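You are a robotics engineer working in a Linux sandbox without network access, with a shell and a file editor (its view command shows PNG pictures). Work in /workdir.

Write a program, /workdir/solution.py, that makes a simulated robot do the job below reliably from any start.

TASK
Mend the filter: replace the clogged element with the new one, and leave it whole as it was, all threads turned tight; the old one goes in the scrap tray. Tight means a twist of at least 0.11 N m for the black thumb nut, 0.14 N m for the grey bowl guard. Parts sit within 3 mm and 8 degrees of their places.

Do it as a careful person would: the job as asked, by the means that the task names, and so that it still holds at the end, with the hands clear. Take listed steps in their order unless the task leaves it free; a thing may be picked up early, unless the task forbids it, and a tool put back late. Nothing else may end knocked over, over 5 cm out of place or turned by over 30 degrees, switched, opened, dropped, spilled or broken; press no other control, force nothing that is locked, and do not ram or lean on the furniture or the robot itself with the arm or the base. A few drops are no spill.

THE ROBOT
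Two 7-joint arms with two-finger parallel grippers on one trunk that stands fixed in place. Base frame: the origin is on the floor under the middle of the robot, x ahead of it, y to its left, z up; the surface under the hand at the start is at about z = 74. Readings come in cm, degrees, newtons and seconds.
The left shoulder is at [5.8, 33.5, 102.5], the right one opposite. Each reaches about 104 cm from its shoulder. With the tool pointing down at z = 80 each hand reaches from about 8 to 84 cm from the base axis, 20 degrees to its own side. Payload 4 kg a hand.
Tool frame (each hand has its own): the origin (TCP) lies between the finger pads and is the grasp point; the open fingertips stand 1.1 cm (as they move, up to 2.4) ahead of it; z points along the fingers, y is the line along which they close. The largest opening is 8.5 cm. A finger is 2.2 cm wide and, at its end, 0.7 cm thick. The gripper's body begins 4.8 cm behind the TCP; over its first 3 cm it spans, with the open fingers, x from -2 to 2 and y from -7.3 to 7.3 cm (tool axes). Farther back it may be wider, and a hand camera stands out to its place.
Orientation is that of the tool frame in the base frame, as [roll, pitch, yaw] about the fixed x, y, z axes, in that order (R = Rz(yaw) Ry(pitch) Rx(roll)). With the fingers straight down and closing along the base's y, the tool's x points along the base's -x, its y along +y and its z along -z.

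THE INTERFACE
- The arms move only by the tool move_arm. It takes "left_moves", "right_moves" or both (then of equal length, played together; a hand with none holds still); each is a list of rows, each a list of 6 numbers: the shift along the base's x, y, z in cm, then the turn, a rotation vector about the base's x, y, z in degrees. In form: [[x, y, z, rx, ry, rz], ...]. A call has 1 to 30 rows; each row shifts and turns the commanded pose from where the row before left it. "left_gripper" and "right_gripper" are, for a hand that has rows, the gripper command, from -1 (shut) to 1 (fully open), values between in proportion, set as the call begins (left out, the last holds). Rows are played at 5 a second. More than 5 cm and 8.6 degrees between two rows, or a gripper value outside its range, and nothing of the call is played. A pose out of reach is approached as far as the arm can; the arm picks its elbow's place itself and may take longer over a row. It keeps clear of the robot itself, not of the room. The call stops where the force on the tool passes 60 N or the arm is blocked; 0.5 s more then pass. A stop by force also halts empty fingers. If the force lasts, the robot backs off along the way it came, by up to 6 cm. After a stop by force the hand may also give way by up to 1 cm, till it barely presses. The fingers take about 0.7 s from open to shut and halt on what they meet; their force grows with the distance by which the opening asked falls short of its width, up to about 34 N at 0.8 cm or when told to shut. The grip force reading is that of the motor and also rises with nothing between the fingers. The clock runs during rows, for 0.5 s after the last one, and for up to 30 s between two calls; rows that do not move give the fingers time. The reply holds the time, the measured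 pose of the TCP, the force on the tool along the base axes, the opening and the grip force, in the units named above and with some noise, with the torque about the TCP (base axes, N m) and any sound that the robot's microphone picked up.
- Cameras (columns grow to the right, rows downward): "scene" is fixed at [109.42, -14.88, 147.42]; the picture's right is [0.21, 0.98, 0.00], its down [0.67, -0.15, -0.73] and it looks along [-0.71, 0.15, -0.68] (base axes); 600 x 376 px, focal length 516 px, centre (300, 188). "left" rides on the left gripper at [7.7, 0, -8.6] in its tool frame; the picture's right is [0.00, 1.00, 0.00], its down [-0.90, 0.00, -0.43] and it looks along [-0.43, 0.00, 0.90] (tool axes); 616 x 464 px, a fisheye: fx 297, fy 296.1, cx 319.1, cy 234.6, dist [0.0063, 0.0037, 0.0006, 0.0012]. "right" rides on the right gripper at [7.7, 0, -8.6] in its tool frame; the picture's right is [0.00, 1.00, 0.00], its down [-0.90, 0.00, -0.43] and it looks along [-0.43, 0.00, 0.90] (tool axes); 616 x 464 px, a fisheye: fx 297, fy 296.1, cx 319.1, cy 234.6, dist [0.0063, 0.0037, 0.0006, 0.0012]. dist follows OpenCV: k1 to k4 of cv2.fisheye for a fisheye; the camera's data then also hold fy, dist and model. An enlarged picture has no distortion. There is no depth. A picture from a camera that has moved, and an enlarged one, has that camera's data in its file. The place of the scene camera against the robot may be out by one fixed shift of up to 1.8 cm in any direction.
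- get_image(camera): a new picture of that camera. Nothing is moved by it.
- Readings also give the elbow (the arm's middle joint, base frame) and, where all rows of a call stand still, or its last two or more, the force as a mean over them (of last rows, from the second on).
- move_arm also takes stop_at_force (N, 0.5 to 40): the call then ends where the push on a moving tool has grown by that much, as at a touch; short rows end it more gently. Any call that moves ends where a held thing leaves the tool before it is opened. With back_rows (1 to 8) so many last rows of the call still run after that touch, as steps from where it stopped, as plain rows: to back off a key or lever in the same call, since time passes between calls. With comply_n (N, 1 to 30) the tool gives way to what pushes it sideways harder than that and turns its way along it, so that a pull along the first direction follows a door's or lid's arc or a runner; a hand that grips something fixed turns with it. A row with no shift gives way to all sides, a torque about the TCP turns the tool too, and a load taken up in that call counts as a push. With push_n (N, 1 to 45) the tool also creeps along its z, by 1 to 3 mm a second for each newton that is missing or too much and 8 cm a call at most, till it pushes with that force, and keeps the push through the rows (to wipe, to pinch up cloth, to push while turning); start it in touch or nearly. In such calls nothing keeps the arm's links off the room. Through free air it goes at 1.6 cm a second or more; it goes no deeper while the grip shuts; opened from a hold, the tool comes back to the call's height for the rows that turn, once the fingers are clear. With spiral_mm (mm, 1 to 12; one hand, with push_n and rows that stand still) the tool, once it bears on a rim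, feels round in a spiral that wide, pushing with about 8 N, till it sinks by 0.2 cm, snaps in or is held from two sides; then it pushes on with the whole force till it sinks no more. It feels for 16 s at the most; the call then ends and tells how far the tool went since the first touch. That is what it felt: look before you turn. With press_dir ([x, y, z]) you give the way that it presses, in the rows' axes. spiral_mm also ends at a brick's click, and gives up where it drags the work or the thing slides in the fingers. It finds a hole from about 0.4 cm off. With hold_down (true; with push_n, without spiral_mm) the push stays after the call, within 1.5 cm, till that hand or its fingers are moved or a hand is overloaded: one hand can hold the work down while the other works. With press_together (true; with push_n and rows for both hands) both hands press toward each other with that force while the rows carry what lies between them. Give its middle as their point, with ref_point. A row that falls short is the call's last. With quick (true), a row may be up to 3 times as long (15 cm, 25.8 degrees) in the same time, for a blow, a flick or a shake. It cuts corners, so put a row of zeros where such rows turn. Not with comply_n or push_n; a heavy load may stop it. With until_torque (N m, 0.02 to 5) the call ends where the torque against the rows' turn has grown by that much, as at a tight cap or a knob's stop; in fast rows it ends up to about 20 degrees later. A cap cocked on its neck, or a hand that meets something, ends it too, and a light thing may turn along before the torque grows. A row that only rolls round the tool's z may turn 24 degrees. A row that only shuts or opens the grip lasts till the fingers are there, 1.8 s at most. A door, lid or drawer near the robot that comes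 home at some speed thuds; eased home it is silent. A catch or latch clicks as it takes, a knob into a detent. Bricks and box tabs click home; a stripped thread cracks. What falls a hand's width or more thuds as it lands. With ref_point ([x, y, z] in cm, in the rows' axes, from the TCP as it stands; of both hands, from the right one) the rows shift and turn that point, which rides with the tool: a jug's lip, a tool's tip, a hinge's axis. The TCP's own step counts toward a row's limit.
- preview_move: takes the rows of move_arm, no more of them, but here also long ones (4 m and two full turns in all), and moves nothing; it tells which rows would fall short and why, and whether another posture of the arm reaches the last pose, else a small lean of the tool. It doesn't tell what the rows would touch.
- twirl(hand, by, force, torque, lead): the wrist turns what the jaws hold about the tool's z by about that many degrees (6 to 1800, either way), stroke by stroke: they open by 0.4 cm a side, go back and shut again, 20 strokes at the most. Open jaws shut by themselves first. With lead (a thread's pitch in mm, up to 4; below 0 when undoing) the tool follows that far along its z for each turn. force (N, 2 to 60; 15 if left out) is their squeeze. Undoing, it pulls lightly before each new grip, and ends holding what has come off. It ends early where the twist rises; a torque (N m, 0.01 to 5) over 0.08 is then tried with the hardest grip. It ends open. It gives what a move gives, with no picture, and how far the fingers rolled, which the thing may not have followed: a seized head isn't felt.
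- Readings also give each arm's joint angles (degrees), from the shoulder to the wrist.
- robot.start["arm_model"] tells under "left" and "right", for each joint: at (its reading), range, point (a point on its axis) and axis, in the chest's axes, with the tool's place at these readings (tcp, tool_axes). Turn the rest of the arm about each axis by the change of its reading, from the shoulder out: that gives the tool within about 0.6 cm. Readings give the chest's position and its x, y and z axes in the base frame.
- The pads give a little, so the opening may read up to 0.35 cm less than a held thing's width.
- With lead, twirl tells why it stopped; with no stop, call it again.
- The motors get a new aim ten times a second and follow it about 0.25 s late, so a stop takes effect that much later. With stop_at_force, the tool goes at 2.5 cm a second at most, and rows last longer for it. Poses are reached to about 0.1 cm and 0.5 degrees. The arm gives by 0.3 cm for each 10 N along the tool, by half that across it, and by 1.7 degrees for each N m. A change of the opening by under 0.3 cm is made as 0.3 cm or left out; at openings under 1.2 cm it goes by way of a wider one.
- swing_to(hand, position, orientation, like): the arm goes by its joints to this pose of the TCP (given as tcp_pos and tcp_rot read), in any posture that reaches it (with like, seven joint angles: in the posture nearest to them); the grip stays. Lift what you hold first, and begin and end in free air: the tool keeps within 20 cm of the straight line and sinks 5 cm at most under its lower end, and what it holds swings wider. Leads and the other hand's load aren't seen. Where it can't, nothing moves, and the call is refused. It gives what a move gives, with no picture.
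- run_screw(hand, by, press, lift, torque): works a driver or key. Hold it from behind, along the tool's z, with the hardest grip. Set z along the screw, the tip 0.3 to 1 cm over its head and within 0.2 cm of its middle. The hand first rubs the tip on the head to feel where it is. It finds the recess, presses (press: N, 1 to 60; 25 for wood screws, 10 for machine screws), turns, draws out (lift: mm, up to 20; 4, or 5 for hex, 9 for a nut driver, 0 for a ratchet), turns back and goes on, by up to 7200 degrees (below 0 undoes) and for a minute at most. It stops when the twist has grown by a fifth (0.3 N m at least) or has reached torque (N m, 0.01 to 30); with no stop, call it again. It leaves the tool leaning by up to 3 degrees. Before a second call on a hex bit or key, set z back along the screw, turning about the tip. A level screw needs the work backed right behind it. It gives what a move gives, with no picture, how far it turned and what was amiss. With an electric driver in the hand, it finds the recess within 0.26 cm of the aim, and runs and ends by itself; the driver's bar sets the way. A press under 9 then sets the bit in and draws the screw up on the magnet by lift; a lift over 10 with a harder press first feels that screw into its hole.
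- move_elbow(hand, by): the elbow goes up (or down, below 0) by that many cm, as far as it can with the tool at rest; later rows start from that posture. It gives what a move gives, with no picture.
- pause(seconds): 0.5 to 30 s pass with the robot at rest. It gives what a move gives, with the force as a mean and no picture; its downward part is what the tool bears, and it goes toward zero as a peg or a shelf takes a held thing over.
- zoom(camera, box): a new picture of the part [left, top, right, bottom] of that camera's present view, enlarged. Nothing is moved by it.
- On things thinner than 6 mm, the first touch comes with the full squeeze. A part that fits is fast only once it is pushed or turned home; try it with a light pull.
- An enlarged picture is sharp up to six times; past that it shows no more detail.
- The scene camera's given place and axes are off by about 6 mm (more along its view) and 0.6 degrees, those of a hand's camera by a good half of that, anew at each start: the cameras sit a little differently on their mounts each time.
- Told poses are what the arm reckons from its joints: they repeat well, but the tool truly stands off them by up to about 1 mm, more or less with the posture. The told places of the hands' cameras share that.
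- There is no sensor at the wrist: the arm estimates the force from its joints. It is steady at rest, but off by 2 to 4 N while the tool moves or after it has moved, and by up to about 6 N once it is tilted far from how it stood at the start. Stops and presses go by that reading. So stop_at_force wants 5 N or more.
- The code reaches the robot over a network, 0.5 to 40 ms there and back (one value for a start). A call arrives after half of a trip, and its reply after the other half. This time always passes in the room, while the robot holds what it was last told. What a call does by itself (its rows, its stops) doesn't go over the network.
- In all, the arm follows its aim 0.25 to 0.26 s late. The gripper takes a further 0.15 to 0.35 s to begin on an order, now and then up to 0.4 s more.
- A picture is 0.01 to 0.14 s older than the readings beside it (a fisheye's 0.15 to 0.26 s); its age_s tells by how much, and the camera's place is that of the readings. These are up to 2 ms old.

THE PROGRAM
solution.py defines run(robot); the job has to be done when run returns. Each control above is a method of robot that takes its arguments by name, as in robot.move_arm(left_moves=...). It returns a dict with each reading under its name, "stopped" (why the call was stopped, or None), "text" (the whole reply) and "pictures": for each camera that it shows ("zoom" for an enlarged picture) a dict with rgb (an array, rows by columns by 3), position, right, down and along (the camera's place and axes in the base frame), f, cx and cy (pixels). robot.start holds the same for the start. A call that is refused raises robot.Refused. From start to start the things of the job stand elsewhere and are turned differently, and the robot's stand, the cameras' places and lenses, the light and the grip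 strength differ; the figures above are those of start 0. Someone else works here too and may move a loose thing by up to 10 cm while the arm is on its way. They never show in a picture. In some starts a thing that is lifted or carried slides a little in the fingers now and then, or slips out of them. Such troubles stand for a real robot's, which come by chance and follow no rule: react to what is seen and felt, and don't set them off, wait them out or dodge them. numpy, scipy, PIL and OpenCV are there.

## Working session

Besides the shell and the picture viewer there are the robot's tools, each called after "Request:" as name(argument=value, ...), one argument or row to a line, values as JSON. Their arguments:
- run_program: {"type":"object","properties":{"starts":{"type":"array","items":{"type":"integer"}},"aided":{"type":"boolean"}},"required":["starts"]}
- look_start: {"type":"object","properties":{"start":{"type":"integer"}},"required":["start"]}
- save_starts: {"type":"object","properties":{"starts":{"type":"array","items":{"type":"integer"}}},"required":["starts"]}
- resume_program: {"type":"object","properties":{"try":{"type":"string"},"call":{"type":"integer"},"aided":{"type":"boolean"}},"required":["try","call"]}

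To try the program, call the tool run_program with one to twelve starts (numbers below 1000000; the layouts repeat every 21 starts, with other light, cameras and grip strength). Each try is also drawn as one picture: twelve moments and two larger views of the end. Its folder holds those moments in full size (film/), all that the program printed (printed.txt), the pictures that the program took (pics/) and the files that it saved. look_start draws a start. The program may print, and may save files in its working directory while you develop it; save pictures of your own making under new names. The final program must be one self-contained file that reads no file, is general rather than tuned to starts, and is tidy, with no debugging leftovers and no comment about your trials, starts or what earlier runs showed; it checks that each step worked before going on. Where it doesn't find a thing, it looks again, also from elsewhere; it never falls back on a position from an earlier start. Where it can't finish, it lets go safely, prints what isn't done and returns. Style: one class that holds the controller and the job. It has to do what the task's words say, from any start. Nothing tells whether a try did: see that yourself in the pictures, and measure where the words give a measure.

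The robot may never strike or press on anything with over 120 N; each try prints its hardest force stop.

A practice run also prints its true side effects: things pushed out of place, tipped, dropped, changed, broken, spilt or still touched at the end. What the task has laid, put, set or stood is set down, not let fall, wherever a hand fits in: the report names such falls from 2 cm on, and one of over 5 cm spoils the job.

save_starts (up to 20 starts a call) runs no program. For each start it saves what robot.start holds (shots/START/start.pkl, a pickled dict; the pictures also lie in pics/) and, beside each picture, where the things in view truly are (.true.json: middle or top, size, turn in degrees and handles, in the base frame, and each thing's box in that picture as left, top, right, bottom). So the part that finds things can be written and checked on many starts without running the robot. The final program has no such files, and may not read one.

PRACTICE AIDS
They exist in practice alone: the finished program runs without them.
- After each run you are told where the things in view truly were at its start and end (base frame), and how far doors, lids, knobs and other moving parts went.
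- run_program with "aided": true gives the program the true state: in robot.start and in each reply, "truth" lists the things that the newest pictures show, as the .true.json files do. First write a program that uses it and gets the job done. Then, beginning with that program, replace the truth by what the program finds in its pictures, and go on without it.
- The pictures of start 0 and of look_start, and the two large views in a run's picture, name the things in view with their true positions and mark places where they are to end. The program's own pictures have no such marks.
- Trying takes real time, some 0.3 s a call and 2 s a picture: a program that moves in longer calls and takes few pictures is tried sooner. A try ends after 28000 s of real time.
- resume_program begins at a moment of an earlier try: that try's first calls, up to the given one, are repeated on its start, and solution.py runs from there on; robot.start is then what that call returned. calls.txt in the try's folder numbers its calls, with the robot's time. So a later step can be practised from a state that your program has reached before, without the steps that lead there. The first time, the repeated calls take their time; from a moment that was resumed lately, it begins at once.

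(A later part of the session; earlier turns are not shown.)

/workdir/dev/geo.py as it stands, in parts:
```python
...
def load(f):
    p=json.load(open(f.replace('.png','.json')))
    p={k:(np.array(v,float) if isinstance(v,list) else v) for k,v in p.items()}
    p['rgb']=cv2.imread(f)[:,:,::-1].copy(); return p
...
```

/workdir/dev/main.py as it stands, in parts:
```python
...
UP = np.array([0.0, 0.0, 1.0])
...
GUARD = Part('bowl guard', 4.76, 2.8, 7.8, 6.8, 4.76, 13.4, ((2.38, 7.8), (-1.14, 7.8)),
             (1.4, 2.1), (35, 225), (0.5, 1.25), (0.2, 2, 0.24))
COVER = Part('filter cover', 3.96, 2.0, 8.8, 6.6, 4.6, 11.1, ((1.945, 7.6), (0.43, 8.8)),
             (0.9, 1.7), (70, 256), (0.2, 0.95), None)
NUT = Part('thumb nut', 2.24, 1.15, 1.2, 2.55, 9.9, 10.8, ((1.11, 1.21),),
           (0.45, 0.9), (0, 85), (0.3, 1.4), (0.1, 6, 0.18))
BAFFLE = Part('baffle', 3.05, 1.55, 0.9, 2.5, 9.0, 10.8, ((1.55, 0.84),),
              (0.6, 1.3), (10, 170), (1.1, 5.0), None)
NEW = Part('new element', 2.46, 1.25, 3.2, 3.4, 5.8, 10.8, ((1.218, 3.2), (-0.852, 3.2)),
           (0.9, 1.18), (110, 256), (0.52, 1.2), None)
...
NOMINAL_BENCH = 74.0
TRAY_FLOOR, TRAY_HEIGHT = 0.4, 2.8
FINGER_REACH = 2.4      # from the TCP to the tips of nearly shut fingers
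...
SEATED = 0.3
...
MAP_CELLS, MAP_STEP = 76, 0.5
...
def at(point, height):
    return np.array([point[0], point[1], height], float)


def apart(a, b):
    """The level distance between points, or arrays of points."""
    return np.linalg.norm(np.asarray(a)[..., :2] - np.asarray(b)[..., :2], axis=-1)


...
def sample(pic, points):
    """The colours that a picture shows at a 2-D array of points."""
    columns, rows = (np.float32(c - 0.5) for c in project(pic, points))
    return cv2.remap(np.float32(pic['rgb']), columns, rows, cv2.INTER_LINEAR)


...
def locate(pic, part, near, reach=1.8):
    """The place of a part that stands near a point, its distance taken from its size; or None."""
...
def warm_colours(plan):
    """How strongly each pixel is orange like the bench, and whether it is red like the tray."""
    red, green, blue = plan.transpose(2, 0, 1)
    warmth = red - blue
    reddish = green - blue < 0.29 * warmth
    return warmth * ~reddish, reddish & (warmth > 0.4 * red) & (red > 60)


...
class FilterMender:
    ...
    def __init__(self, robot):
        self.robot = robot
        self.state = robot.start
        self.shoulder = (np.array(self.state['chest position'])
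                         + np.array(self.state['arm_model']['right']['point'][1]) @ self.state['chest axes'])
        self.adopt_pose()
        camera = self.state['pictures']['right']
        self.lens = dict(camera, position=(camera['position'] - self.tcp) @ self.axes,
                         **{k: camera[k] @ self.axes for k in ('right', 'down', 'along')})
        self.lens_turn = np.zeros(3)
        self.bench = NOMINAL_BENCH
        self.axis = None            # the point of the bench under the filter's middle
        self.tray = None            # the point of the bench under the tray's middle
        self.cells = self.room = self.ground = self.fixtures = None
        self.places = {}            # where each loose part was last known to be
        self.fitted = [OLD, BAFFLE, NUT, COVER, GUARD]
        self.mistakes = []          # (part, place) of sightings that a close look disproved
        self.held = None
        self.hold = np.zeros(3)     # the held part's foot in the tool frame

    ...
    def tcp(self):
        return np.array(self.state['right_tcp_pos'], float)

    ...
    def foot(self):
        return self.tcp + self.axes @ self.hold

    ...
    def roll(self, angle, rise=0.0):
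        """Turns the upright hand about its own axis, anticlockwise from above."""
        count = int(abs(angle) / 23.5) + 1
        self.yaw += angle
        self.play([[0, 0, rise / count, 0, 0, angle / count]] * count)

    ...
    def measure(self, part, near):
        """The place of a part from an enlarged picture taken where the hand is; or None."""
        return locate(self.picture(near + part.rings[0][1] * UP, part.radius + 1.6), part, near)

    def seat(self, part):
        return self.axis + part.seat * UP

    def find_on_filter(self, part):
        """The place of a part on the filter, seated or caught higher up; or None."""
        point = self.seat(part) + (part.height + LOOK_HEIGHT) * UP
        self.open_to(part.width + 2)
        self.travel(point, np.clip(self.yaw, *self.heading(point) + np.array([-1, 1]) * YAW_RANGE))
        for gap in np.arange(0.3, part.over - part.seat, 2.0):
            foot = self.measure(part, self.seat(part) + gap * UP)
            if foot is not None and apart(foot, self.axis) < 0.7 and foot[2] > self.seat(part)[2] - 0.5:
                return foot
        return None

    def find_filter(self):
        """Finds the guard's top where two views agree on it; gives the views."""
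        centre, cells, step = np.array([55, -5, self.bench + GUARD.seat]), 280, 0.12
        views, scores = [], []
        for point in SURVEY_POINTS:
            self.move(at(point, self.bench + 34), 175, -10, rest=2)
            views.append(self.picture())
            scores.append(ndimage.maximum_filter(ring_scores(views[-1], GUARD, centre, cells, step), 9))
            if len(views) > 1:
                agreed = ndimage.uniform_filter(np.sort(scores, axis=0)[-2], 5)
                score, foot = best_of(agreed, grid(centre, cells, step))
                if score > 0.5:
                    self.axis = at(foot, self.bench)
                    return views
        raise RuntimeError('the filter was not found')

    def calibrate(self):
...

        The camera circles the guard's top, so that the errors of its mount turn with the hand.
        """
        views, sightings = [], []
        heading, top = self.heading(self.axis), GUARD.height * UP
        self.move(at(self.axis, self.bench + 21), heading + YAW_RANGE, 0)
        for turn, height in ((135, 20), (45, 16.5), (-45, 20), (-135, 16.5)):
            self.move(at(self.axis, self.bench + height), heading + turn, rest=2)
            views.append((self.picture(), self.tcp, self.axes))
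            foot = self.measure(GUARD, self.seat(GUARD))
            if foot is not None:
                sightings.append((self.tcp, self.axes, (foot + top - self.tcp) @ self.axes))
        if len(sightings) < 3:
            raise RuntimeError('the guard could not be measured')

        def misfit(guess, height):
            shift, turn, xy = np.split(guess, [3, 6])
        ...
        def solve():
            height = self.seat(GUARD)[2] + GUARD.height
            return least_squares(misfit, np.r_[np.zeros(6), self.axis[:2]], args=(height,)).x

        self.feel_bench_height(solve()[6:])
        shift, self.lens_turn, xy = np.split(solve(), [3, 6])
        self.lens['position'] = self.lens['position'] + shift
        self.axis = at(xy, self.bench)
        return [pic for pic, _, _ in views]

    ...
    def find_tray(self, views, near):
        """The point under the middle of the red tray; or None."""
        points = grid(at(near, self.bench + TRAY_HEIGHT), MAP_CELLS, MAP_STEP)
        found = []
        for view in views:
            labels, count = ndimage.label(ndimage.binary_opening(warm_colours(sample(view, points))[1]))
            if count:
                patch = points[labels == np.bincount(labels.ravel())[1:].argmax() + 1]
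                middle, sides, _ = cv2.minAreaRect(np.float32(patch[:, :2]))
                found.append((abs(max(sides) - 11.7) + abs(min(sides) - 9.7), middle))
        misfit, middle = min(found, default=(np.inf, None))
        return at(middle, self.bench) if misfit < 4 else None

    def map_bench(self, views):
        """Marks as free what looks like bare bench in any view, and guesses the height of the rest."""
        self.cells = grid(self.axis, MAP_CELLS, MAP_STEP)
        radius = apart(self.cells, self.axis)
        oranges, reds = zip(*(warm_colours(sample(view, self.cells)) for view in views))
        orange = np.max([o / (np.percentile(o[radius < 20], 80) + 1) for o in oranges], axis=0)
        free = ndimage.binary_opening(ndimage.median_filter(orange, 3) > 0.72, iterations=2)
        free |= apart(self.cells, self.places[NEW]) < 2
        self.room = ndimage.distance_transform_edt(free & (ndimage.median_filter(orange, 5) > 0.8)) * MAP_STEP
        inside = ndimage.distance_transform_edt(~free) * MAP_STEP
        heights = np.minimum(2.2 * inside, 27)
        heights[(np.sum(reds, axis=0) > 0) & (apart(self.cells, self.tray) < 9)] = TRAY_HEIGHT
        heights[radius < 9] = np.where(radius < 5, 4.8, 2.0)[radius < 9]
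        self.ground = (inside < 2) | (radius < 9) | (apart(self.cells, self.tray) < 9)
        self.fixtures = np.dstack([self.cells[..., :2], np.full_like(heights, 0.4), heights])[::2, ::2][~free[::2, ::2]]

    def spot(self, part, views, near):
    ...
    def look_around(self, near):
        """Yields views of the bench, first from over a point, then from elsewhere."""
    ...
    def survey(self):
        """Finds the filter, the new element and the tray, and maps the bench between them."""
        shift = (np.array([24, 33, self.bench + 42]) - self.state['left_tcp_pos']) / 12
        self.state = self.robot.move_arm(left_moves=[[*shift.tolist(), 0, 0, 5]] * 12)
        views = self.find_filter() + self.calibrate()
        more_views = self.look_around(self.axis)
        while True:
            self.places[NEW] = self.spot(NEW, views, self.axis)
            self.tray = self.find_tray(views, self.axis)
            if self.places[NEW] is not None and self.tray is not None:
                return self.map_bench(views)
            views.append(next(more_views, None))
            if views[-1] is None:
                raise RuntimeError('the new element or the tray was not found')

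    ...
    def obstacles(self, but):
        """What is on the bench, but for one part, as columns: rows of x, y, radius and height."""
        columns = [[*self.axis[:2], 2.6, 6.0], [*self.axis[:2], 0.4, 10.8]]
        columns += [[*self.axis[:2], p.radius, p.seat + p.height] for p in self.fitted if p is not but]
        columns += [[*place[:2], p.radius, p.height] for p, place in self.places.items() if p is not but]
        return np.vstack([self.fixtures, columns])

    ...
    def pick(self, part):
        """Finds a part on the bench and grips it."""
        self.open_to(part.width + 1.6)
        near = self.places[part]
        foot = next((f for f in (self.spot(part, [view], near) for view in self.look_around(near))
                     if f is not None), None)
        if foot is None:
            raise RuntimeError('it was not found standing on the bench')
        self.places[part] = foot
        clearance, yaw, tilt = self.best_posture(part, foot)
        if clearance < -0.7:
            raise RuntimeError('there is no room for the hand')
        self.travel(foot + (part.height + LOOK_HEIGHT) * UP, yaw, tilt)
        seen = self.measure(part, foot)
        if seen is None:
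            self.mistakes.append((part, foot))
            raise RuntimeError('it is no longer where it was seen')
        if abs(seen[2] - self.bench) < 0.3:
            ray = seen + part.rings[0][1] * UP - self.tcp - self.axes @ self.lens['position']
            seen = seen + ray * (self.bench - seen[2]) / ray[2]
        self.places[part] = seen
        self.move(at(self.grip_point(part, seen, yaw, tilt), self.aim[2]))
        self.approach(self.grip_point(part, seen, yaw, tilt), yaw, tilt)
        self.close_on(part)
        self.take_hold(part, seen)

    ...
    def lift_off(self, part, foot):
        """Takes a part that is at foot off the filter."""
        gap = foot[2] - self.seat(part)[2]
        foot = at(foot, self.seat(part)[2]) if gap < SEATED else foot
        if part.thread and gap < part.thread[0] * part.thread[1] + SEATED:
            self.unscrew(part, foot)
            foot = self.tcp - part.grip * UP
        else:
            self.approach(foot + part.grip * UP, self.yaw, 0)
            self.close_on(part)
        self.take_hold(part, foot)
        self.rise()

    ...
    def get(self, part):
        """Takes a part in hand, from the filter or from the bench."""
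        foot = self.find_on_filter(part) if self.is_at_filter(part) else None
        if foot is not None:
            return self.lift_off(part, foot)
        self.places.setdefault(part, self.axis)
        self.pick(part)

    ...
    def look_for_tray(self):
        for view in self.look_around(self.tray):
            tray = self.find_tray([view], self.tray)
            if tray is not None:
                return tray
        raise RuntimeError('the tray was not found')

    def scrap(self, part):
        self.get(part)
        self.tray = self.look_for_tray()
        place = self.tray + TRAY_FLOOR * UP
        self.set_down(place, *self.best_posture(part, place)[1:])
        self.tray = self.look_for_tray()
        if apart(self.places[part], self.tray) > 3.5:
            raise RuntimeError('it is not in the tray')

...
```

View /workdir/pics/m.png

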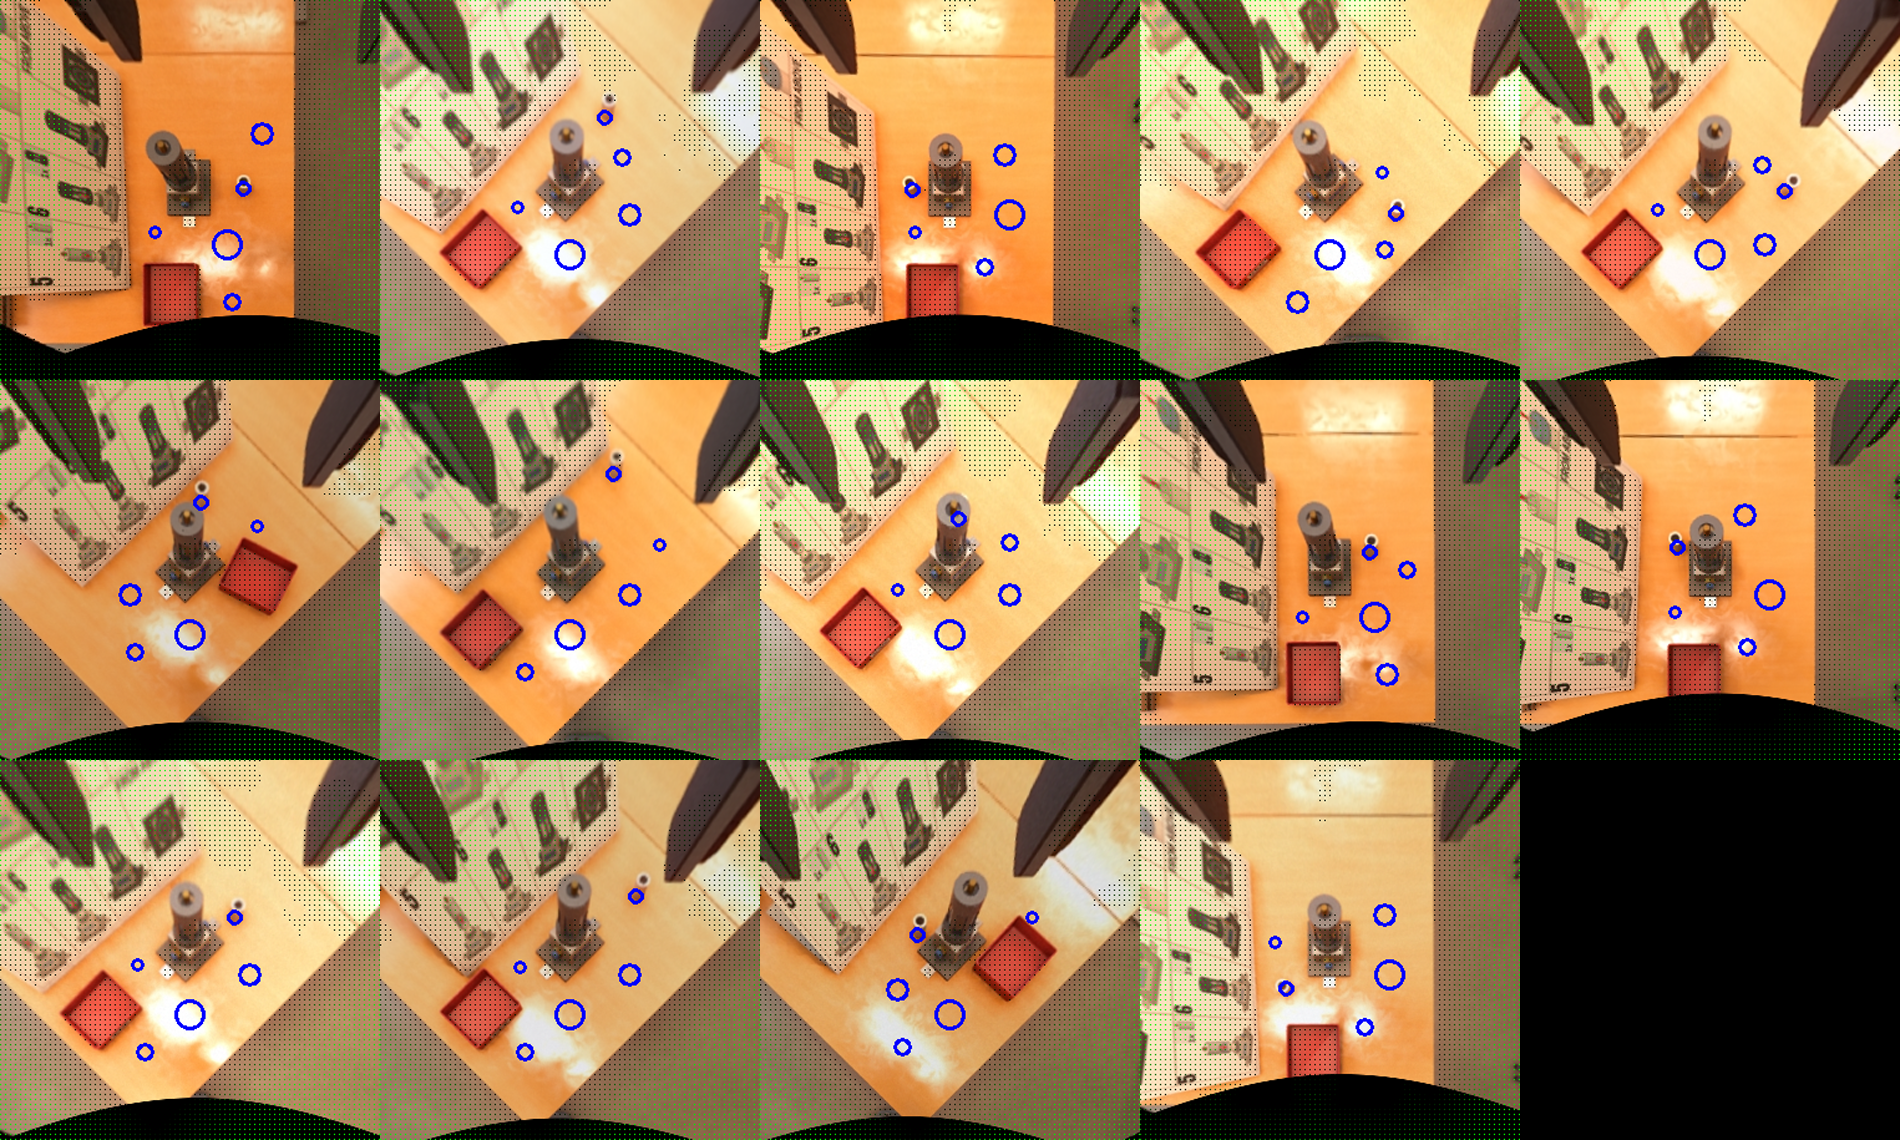

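```bash
cd /workdir; python3 - <<'E'
s=open('dev/main.py').read()
def rep(a,b):
    global s
    assert s.count(a)==1,(s.count(a),a); s=s.replace(a,b)
rep("(1.945, 7.6)","(1.955, 7.6)")
rep("""        self.tray = None            # the point of the bench under the tray's middle
""","""        self.tray = None            # the point of the bench under the tray's middle
        self.tray_rim = None
""")
rep('''        """The place of a part from an enlarged picture taken where the hand is; or None."""
        return locate(self.picture(near + part.rings[0][1] * UP, part.radius + 1.6), part, near)
''','''        """The place of a part from an enlarged picture taken where the hand is; or None."""
        return locate(self.picture(near + part.rings[0][1] * UP, part.radius + 1.6), part, near)

    def sight_line(self, part, foot):
        """The line of sight to a part's top, per cm of height: along it, a measure is least sure."""
        ray = foot + part.rings[0][1] * UP - self.tcp - self.axes @ self.lens['position']
        return ray / ray[2]

    def onto_level(self, part, foot, height):
        """Moves a measured place to the height at which the part stands, if it is close to that."""
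        if abs(foot[2] - height) > SEATED:
            return foot
        return foot + self.sight_line(part, foot) * (height - foot[2])
''')
rep('''            if foot is not None and apart(foot, self.axis) < 0.7 and foot[2] > self.seat(part)[2] - 0.5:
                return foot
''','''            if foot is None or apart(foot, self.axis) > 0.7 or foot[2] < self.seat(part)[2] - 0.5:
                continue
            if not part.thread:
                return self.onto_level(part, foot, self.seat(part)[2])
            line = self.sight_line(part, foot)
            return foot + line * ((self.axis - foot)[:2] @ line[:2]) / (line[:2] @ line[:2])
''')
rep('''        if abs(seen[2] - self.bench) < 0.3:
            ray = seen + part.rings[0][1] * UP - self.tcp - self.axes @ self.lens['position']
            seen = seen + ray * (self.bench - seen[2]) / ray[2]
        self.places[part] = seen
''','''        self.places[part] = seen = self.onto_level(part, seen, self.bench)
''')
rep('''        """The point under the middle of the red tray; or None."""''','''        """Notes the middle and the rim of the red tray; False if no view shows it whole."""''')
rep('''                middle, sides, _ = cv2.minAreaRect(np.float32(patch[:, :2]))
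                found.append((abs(max(sides) - 11.7) + abs(min(sides) - 9.7), middle))
        misfit, middle = min(found, default=(np.inf, None))
        return at(middle, self.bench) if misfit < 4 else None
''','''                box = cv2.minAreaRect(np.float32(patch[:, :2]))
                found.append((abs(np.sort(box[1]) - TRAY_SIDES).sum(), box))
        misfit, box = min(found, default=(np.inf, None))
        if misfit > 4:
            return False
        corners = cv2.boxPoints(box)
        self.tray = at(box[0], self.bench)
        self.tray_rim = np.linspace(corners, np.roll(corners, 1, axis=0), 12).reshape(-1, 2)
        return True
''')
rep("TRAY_FLOOR, TRAY_HEIGHT = 0.4, 2.8","TRAY_SIDES, TRAY_FLOOR, TRAY_HEIGHT = (9.7, 11.7), 0.4, 2.8")
rep('''        oranges, reds = zip(*(warm_colours(sample(view, self.cells)) for view in views))
''','''        oranges = [warm_colours(sample(view, self.cells))[0] for view in views]
''')
rep('''        inside = ndimage.distance_transform_edt(~free) * MAP_STEP
        heights = np.minimum(2.2 * inside, 27)
        heights[(np.sum(reds, axis=0) > 0) & (apart(self.cells, self.tray) < 9)] = TRAY_HEIGHT
        heights[radius < 9] = np.where(radius < 5, 4.8, 2.0)[radius < 9]
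        self.ground = (inside < 2) | (radius < 9) | (apart(self.cells, self.tray) < 9)
        self.fixtures = np.dstack([self.cells[..., :2], np.full_like(heights, 0.4), heights])[::2, ::2][~free[::2, ::2]]
''','''        free |= (apart(self.cells, self.tray) < 8) & (radius > 5)
        inside = ndimage.distance_transform_edt(~free) * MAP_STEP
        heights = np.select([radius < 5, radius < 9], [4.8, 2.0], np.minimum(2.2 * inside, 27))
        columns = np.dstack([self.cells[..., :2], np.full_like(heights, 0.4), heights])
        self.fixtures = columns[::2, ::2][~free[::2, ::2]]
        self.ground = (inside < 2) | (radius < 9)
''')
rep('''            self.tray = self.find_tray(views, self.axis)
            if self.places[NEW] is not None and self.tray is not None:
''','''            if self.places[NEW] is not None and self.find_tray(views, self.axis):
''')
rep('''        return np.vstack([self.fixtures, columns])''','''        columns += [[*point, 0.3, TRAY_HEIGHT] for point in self.tray_rim]
        return np.vstack([self.fixtures, columns])''')
rep('''        for view in self.look_around(self.tray):
            tray = self.find_tray([view], self.tray)
            if tray is not None:
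                return tray
        raise RuntimeError('the tray was not found')
''','''        if not any(self.find_tray([view], self.tray) for view in self.look_around(self.tray)):
            raise RuntimeError('the tray was not found')
''')
s=s.replace("self.tray = self.look_for_tray()","self.look_for_tray()")
rep('''        foot = at(foot, self.seat(part)[2]) if gap < SEATED else foot
''','')
rep("views.append((self.picture(), self.tcp, self.axes))","views.append(self.picture())")
rep("return [pic for pic, _, _ in views]","return views")
open('dev/main.py','w').write(s)
E
cat > dev/log.py <<'E'


# ---------------- development only ----------------
import json, time
np.set_printoptions(precision=2, suppress=True, linewidth=200)
class Dev(FilterMender):
    LOG = []
    def say(self, *a):
        self.lines.append(' '.join(['%6.1f' % self.state['clock'], *map(str, a)]))
        open('dev.txt', 'w').write('\n'.join(self.lines) + '\n')
    def __init__(self, robot):
        self.lines = []; self.pics = []
        super().__init__(robot)
    def picture(self, *a):
        pic = super().picture(*a)
        self.pics.append({k: (v.tolist() if hasattr(v, 'tolist') else v) for k, v in pic.items() if k != 'rgb'} | dict(clock=self.state['clock'], tcp=self.tcp.tolist(), rot=self.state['right_tcp_rot']))
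        json.dump(self.pics, open('pics.json', 'w'))
        return pic
    def play(self, rows, **k):
        try:
            return super().play(rows, **k)
        finally:
            s = self.state
            if s['stopped'] or 'push_n' in k:
                self.say('   stop', self.tcp, s['right_force'], s['right_grip_width'], (s['stopped'] or '')[:150], {a: b for a, b in s.items() if not a.startswith(('left', 'right', 'chest', 'text', 'truth', 'pictures', 'clock', 'stopped')) and 'times;' not in a} or '')
def _wrap(name):
    f = getattr(FilterMender, name)
    def g(self, *a, **k):
        sh = lambda x: x.name if isinstance(x, Part) else '..' if isinstance(x, list) else np.array(x) if isinstance(x, tuple) else round(x, 2) if isinstance(x, float) else x
        t = time.process_time()
        try:
            r = f(self, *a, **k)
        except Exception as e:
            self.say(name, *map(sh, a), 'RAISED', repr(e)); raise
        extra = ''
        if name == 'calibrate': extra = (self.axis, self.lens['position'], np.degrees(self.lens_turn))
        if name == 'find_on_filter' and r is not None: extra = ('gap', r - self.seat(a[0]))
        if name == 'take_hold': extra = (self.hold, self.state['right_grip_width'], self.state['right_finger_force'])
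        if name == 'find_tray': extra = self.tray
        if name == 'tighten': extra = (self.tcp, self.state.get('fingers rolled'), self.state.get('strokes'))
        self.say(name, *map(sh, a), '->', sh(r), extra, '' if time.process_time() - t < 3 else 'cpu %.0f' % (time.process_time() - t))
        return r
    setattr(Dev, name, g)
for _n in 'find_filter calibrate measure find_on_filter spot find_tray parking_place best_posture take_hold sink unscrew tighten release spot_lying measure_lying stand_up'.split():
    if hasattr(FilterMender, _n): _wrap(_n)
def run(robot):
    Dev(robot).run()
E
cat > dev/x1.py <<'E'
class X(Dev):
    def insert(self):
        rng = np.random.default_rng(int(self.state['clock'] * 10)); a = rng.uniform(0, 6.28)
        e = {GUARD: .17, COVER: .25, NUT: .17, BAFFLE: .17, NEW: .3}[self.held] * np.array([np.cos(a), np.sin(a), 0])
        self.hold = self.hold + e; self.say('ERROR ADDED', self.held.name, e)
        super().insert()
def run(robot):
    (X if robot.start['right_tcp_pos'][1] < -18 else Dev)(robot).run()
E
cat dev/main.py dev/log.py dev/x1.py > solution.py; python3 -c "
import solution,pickle
for s in range(21): print(s,pickle.load(open(f'shots/{s}/start.pkl','rb'))['right_tcp_pos'],end='; ')"
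```

```text
0 [44.83, -10.26, 111.01]; 1 [42.83, -16.7, 107.36]; 2 [40.68, -21.44, 112.37]; 3 [35.74, -11.74, 115.75]; 4 [41.52, -19.8, 115.28]; 5 [47.61, -26.27, 106.92]; 6 [45.19, -30.15, 106.08]; 7 [43.11, -15.98, 110.49]; 8 [48.15, -25.2, 105.27]; 9 [43.58, -14.41, 113.85]; 10 [41.62, -19.6, 110.25]; 11 [41.95, -18.79, 110.37]; 12 [35.83, -11.43, 114.87]; 13 [39.88, -22.97, 115.87]; 14 [41.44, -19.93, 109.38]; 15 [44.49, -11.45, 109.21]; 16 [40.56, -21.64, 112.45]; 17 [38.91, -24.5, 114.43]; 18 [42.02, -18.74, 112.68]; 19 [43.23, -15.56, 105.44]; 20 [47.17, -27.02, 107.64]; 
```

Request:
run_program(
  starts=[1,3,7,19,2,6,8,17],
  aided=true,
)

```text
start 1: the program ran to its end; ended at 601 s after 380 calls; force stops 0; side effects: none; picture: runs/019_start1/film.png
truly, at the start (base frame, cm): new element middle [76.7, -11.7, 75.6], turned 25.0 degrees; blue baffle middle [62.2, -4.3, 83.4], turned -45.0 degrees; clear filter cover middle [62.2, -4.3, 83.0], turned -45.0 degrees; grey bowl guard middle [62.2, -4.3, 82.7], turned -45.0 degrees; clogged element middle [62.2, -4.3, 81.4], turned -45.0 degrees; scrap tray top [49.5, 12.7, 74.4], turned -45.0 degrees; scrap tray middle [49.5, 12.7, 75.4], turned -45.0 degrees; leaflet middle [75.0, 14.5, 87.3], turned -42.0 degrees
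truly, at the end (base frame, cm): new element middle [62.3, -4.3, 81.4], turned 25.0 degrees; blue baffle middle [62.2, -4.3, 83.4], turned 110.0 degrees; clear filter cover middle [62.2, -4.2, 83.0], turned 8.0 degrees; black thumb nut middle [62.2, -4.3, 84.5], turned -37.0 degrees; grey bowl guard middle [62.2, -4.3, 82.7], turned -30.0 degrees; clogged element middle [49.4, 12.9, 76.0], turned -105.0 degrees; scrap tray top [49.5, 12.7, 74.4], turned -45.0 degrees; leaflet middle [75.0, 14.5, 87.3], turned -42.0 degrees; scrap tray middle [49.5, 12.7, 75.4], turned -45.0 degrees
Done: the new element is in, the threads are tight, the old element is in the tray.

start 3: the program ran to its end; ended at 620 s after 381 calls; force stops 0; side effects: none; picture: runs/019_start3/film.png
truly, at the start (base frame, cm): new element middle [57.4, -10.5, 75.6], turned -70.0 degrees; clear filter cover middle [62.2, 2.8, 83.0], turned -45.0 degrees; grey bowl guard middle [62.2, 2.8, 82.7], turned -45.0 degrees; clogged element middle [62.2, 2.8, 81.4], turned -45.0 degrees; scrap tray top [49.5, 19.8, 74.4], turned -45.0 degrees; scrap tray middle [49.5, 19.8, 75.4], turned -45.0 degrees; leaflet middle [79.8, 17.6, 87.3], turned -39.0 degrees
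truly, at the end (base frame, cm): new element middle [62.3, 2.8, 81.4], turned -16.0 degrees; blue baffle middle [62.3, 2.8, 83.4], turned -21.0 degrees; clear filter cover middle [62.2, 2.8, 83.0], turned -8.0 degrees; black thumb nut middle [62.2, 2.8, 84.5], turned -56.0 degrees; grey bowl guard middle [62.2, 2.8, 82.7], turned -16.0 degrees; clogged element middle [49.8, 20.1, 76.0], turned -39.0 degrees; scrap tray top [49.5, 19.8, 74.4], turned -45.0 degrees; leaflet middle [79.8, 17.6, 87.3], turned -39.0 degrees; scrap tray middle [49.5, 19.8, 75.4], turned -45.0 degrees
Done: the new element is in, the threads are tight, the old element is in the tray.

start 7: the program ran to its end; ended at 737 s after 464 calls; force stops 0; side effects: none; picture: runs/019_start7/film.png
truly, at the start (base frame, cm): new element middle [84.7, -9.5, 75.6], turned 119.0 degrees; clear filter cover middle [65.8, -0.7, 83.0], turned -45.0 degrees; grey bowl guard middle [65.8, -0.7, 82.7], turned -45.0 degrees; clogged element middle [65.8, -0.7, 81.4], turned -45.0 degrees; scrap tray top [53.0, 16.3, 74.4], turned -45.0 degrees; scrap tray middle [53.0, 16.3, 75.4], turned -45.0 degrees; leaflet middle [82.2, 13.5, 87.3], turned -46.0 degrees
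truly, at the end (base frame, cm): new element middle [65.7, -0.6, 81.4], turned 120.0 degrees; blue baffle middle [65.8, -0.8, 83.4], turned 42.0 degrees; clear filter cover middle [65.8, -0.7, 83.0], turned 24.0 degrees; black thumb nut middle [65.8, -0.7, 84.5], turned -50.0 degrees; grey bowl guard middle [57.3, 7.5, 76.6], turned -53.0 degrees; clogged element middle [53.0, 16.3, 76.0], turned -59.0 degrees; scrap tray top [53.0, 16.3, 74.4], turned -45.0 degrees; leaflet middle [82.2, 13.5, 87.3], turned -46.0 degrees; scrap tray middle [53.0, 16.3, 75.4], turned -45.0 degrees
The baffle: it slipped out of the fingers.
The bowl guard: it slipped out of the fingers.
The bowl guard: it was not found standing on the bench.
The bowl guard: it was not found standing on the bench.
The bowl guard: it was not found standing on the bench.
The bowl guard: it was not found standing on the bench.
The bowl guard: it was not found standing on the bench.
Stopped: gave up on the bowl guard. Not done: fit the bowl guard

start 19: the program ran to its end; ended at 458 s after 314 calls; force stops 0; side effects: none; picture: runs/019_start19/film.png
truly, at the start (base frame, cm): new element middle [49.0, 4.6, 75.6], turned -49.0 degrees; clear filter cover middle [57.0, -4.0, 83.0], turned 0.0 degrees; grey bowl guard middle [57.0, -4.0, 82.7], turned 0.0 degrees; clogged element middle [57.0, -4.0, 81.4], turned 0.0 degrees; scrap tray top [36.0, -1.0, 74.4], turned 0.0 degrees; scrap tray middle [36.0, -1.0, 75.4], turned 0.0 degrees; leaflet middle [52.6, 20.3, 87.3], turned 3.0 degrees
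truly, at the end (base frame, cm): new element middle [57.1, -4.0, 81.4], turned 135.0 degrees; blue baffle middle [57.0, -4.1, 83.4], turned -10.0 degrees; clear filter cover middle [64.1, -15.0, 78.4], turned -2.0 degrees; black thumb nut middle [57.2, 6.7, 75.2], turned -143.0 degrees; grey bowl guard middle [51.9, -16.0, 77.9], turned -97.0 degrees; clogged element middle [36.0, -1.2, 76.0], turned -45.0 degrees; scrap tray top [36.1, -1.5, 74.4], turned 2.0 degrees; scrap tray middle [36.1, -1.5, 75.4], turned 2.0 degrees; leaflet middle [52.6, 20.3, 87.3], turned 3.0 degrees
The thumb nut: it slipped out of the fingers.
The thumb nut: the fingers met something.
The thumb nut: the fingers met something.
The thumb nut: the fingers met something.
The thumb nut: the fingers met something.
The thumb nut: the fingers met something.
The thumb nut: the fingers met something.
Stopped: gave up on the thumb nut. Not done: fit the thumb nut, fit the filter cover, fit the bowl guard

start 2: the program ran to its end; ended at 662 s after 396 calls; force stops 0; side effects: none; picture: runs/019_start2/film.png
truly, at the start (base frame, cm): new element middle [56.9, 3.4, 75.6], turned 85.0 degrees; clear filter cover middle [57.0, -4.0, 83.0], turned 0.0 degrees; grey bowl guard middle [57.0, -4.0, 82.7], turned 0.0 degrees; clogged element middle [57.0, -4.0, 81.4], turned 0.0 degrees; scrap tray top [36.0, -1.0, 74.4], turned 0.0 degrees; leaflet middle [50.5, 19.6, 87.3], turned 3.0 degrees; scrap tray middle [36.0, -1.0, 75.4], turned 0.0 degrees; black transformer middle [54.7, 50.1, 85.6], turned 90.0 degrees
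truly, at the end (base frame, cm): new element middle [56.9, -4.0, 81.4], turned 105.0 degrees; clear filter cover middle [57.0, -4.0, 83.0], turned -172.0 degrees; black thumb nut middle [57.0, -4.0, 84.5], turned 29.0 degrees; grey bowl guard middle [57.0, -4.0, 82.7], turned 14.0 degrees; clogged element middle [35.8, -1.0, 76.0], turned 0.0 degrees; scrap tray top [36.0, -1.0, 74.4], turned 0.0 degrees; leaflet middle [50.5, 19.6, 87.3], turned 3.0 degrees; scrap tray middle [36.0, -1.0, 75.4], turned 0.0 degrees
The baffle: it is no longer where it was seen.
Done: the new element is in, the threads are tight, the old element is in the tray.

start 6: the program ran to its end; ended at 636 s after 380 calls; force stops 0; side effects: none; picture: runs/019_start6/film.png
truly, at the start (base frame, cm): new element middle [75.6, -6.5, 75.6], turned 138.0 degrees; blue baffle middle [62.2, -4.3, 83.4], turned -45.0 degrees; clear filter cover middle [62.2, -4.3, 83.0], turned -45.0 degrees; grey bowl guard middle [62.2, -4.3, 82.7], turned -45.0 degrees; clogged element middle [62.2, -4.3, 81.4], turned -45.0 degrees; scrap tray top [60.0, -17.3, 74.4], turned 63.0 degrees; scrap tray middle [60.0, -17.3, 75.4], turned 63.0 degrees; leaflet middle [79.8, 8.9, 87.3], turned -45.0 degrees
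truly, at the end (base frame, cm): new element middle [62.3, -4.2, 81.4], turned 138.0 degrees; blue baffle middle [62.3, -4.2, 83.4], turned 12.0 degrees; clear filter cover middle [62.2, -4.2, 83.0], turned 102.0 degrees; black thumb nut middle [62.2, -4.3, 84.5], turned -39.0 degrees; grey bowl guard middle [62.2, -4.3, 82.7], turned -32.0 degrees; clogged element middle [59.8, -17.3, 76.0], turned -74.0 degrees; scrap tray top [60.0, -17.3, 74.4], turned 63.0 degrees; scrap tray middle [60.0, -17.3, 75.4], turned 63.0 degrees; leaflet middle [79.8, 8.9, 87.3], turned -45.0 degrees
Done: the new element is in, the threads are tight, the old element is in the tray.

start 8: the program ran to its end; ended at 792 s after 461 calls; force stops 0; side effects: none; picture: runs/019_start8/film.png
truly, at the start (base frame, cm): new element middle [76.0, -9.7, 75.6], turned -39.0 degrees; clear filter cover middle [65.8, -7.8, 83.0], turned -45.0 degrees; grey bowl guard middle [65.8, -7.8, 82.7], turned -45.0 degrees; clogged element middle [65.8, -7.8, 81.4], turned -45.0 degrees; scrap tray top [53.0, 9.2, 74.4], turned -45.0 degrees; scrap tray middle [53.0, 9.2, 75.4], turned -45.0 degrees
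truly, at the end (base frame, cm): new element middle [65.7, -7.7, 81.4], turned -42.0 degrees; blue baffle middle [65.8, -7.8, 83.4], turned -24.0 degrees; clear filter cover middle [65.7, -7.8, 83.0], turned 82.0 degrees; black thumb nut middle [65.8, -7.8, 84.5], turned -51.0 degrees; grey bowl guard middle [65.8, -7.8, 82.7], turned -29.0 degrees; clogged element middle [53.0, 9.2, 76.0], turned -50.0 degrees; scrap tray top [53.0, 9.2, 74.4], turned -45.0 degrees; leaflet middle [80.6, 12.4, 87.3], turned -44.0 degrees; scrap tray middle [53.0, 9.2, 75.4], turned -45.0 degrees
The filter cover: it did not come to stand on a level surface.
The new element: it is no longer where it was seen.
The filter cover: it slipped out of the fingers.
The filter cover: it does not go in.
Done: the new element is in, the threads are tight, the old element is in the tray.

start 17: the program ran to its end; ended at 635 s after 380 calls; force stops 0; side effects: none; picture: runs/019_start17/film.png
truly, at the start (base frame, cm): new element middle [68.7, -8.4, 75.6], turned 23.0 degrees; blue baffle middle [65.8, -14.9, 83.4], turned -45.0 degrees; clear filter cover middle [65.8, -14.9, 83.0], turned -45.0 degrees; grey bowl guard middle [65.8, -14.9, 82.7], turned -45.0 degrees; clogged element middle [65.8, -14.9, 81.4], turned -45.0 degrees; scrap tray top [62.3, -26.4, 74.4], turned 137.0 degrees
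truly, at the end (base frame, cm): new element middle [65.7, -14.8, 81.4], turned 78.0 degrees; blue baffle middle [65.7, -14.9, 83.4], turned -46.0 degrees; clear filter cover middle [65.8, -14.8, 83.0], turned 56.0 degrees; black thumb nut middle [65.8, -14.9, 84.5], turned -11.0 degrees; grey bowl guard middle [65.8, -14.9, 82.7], turned -32.0 degrees; clogged element middle [62.4, -26.5, 76.0], turned -104.0 degrees; scrap tray top [62.3, -26.4, 74.4], turned 137.0 degrees; scrap tray middle [62.3, -26.4, 75.4], turned 137.0 degrees; leaflet middle [82.4, 1.0, 87.3], turned -41.0 degrees
Done: the new element is in, the threads are tight, the old element is in the tray.
```

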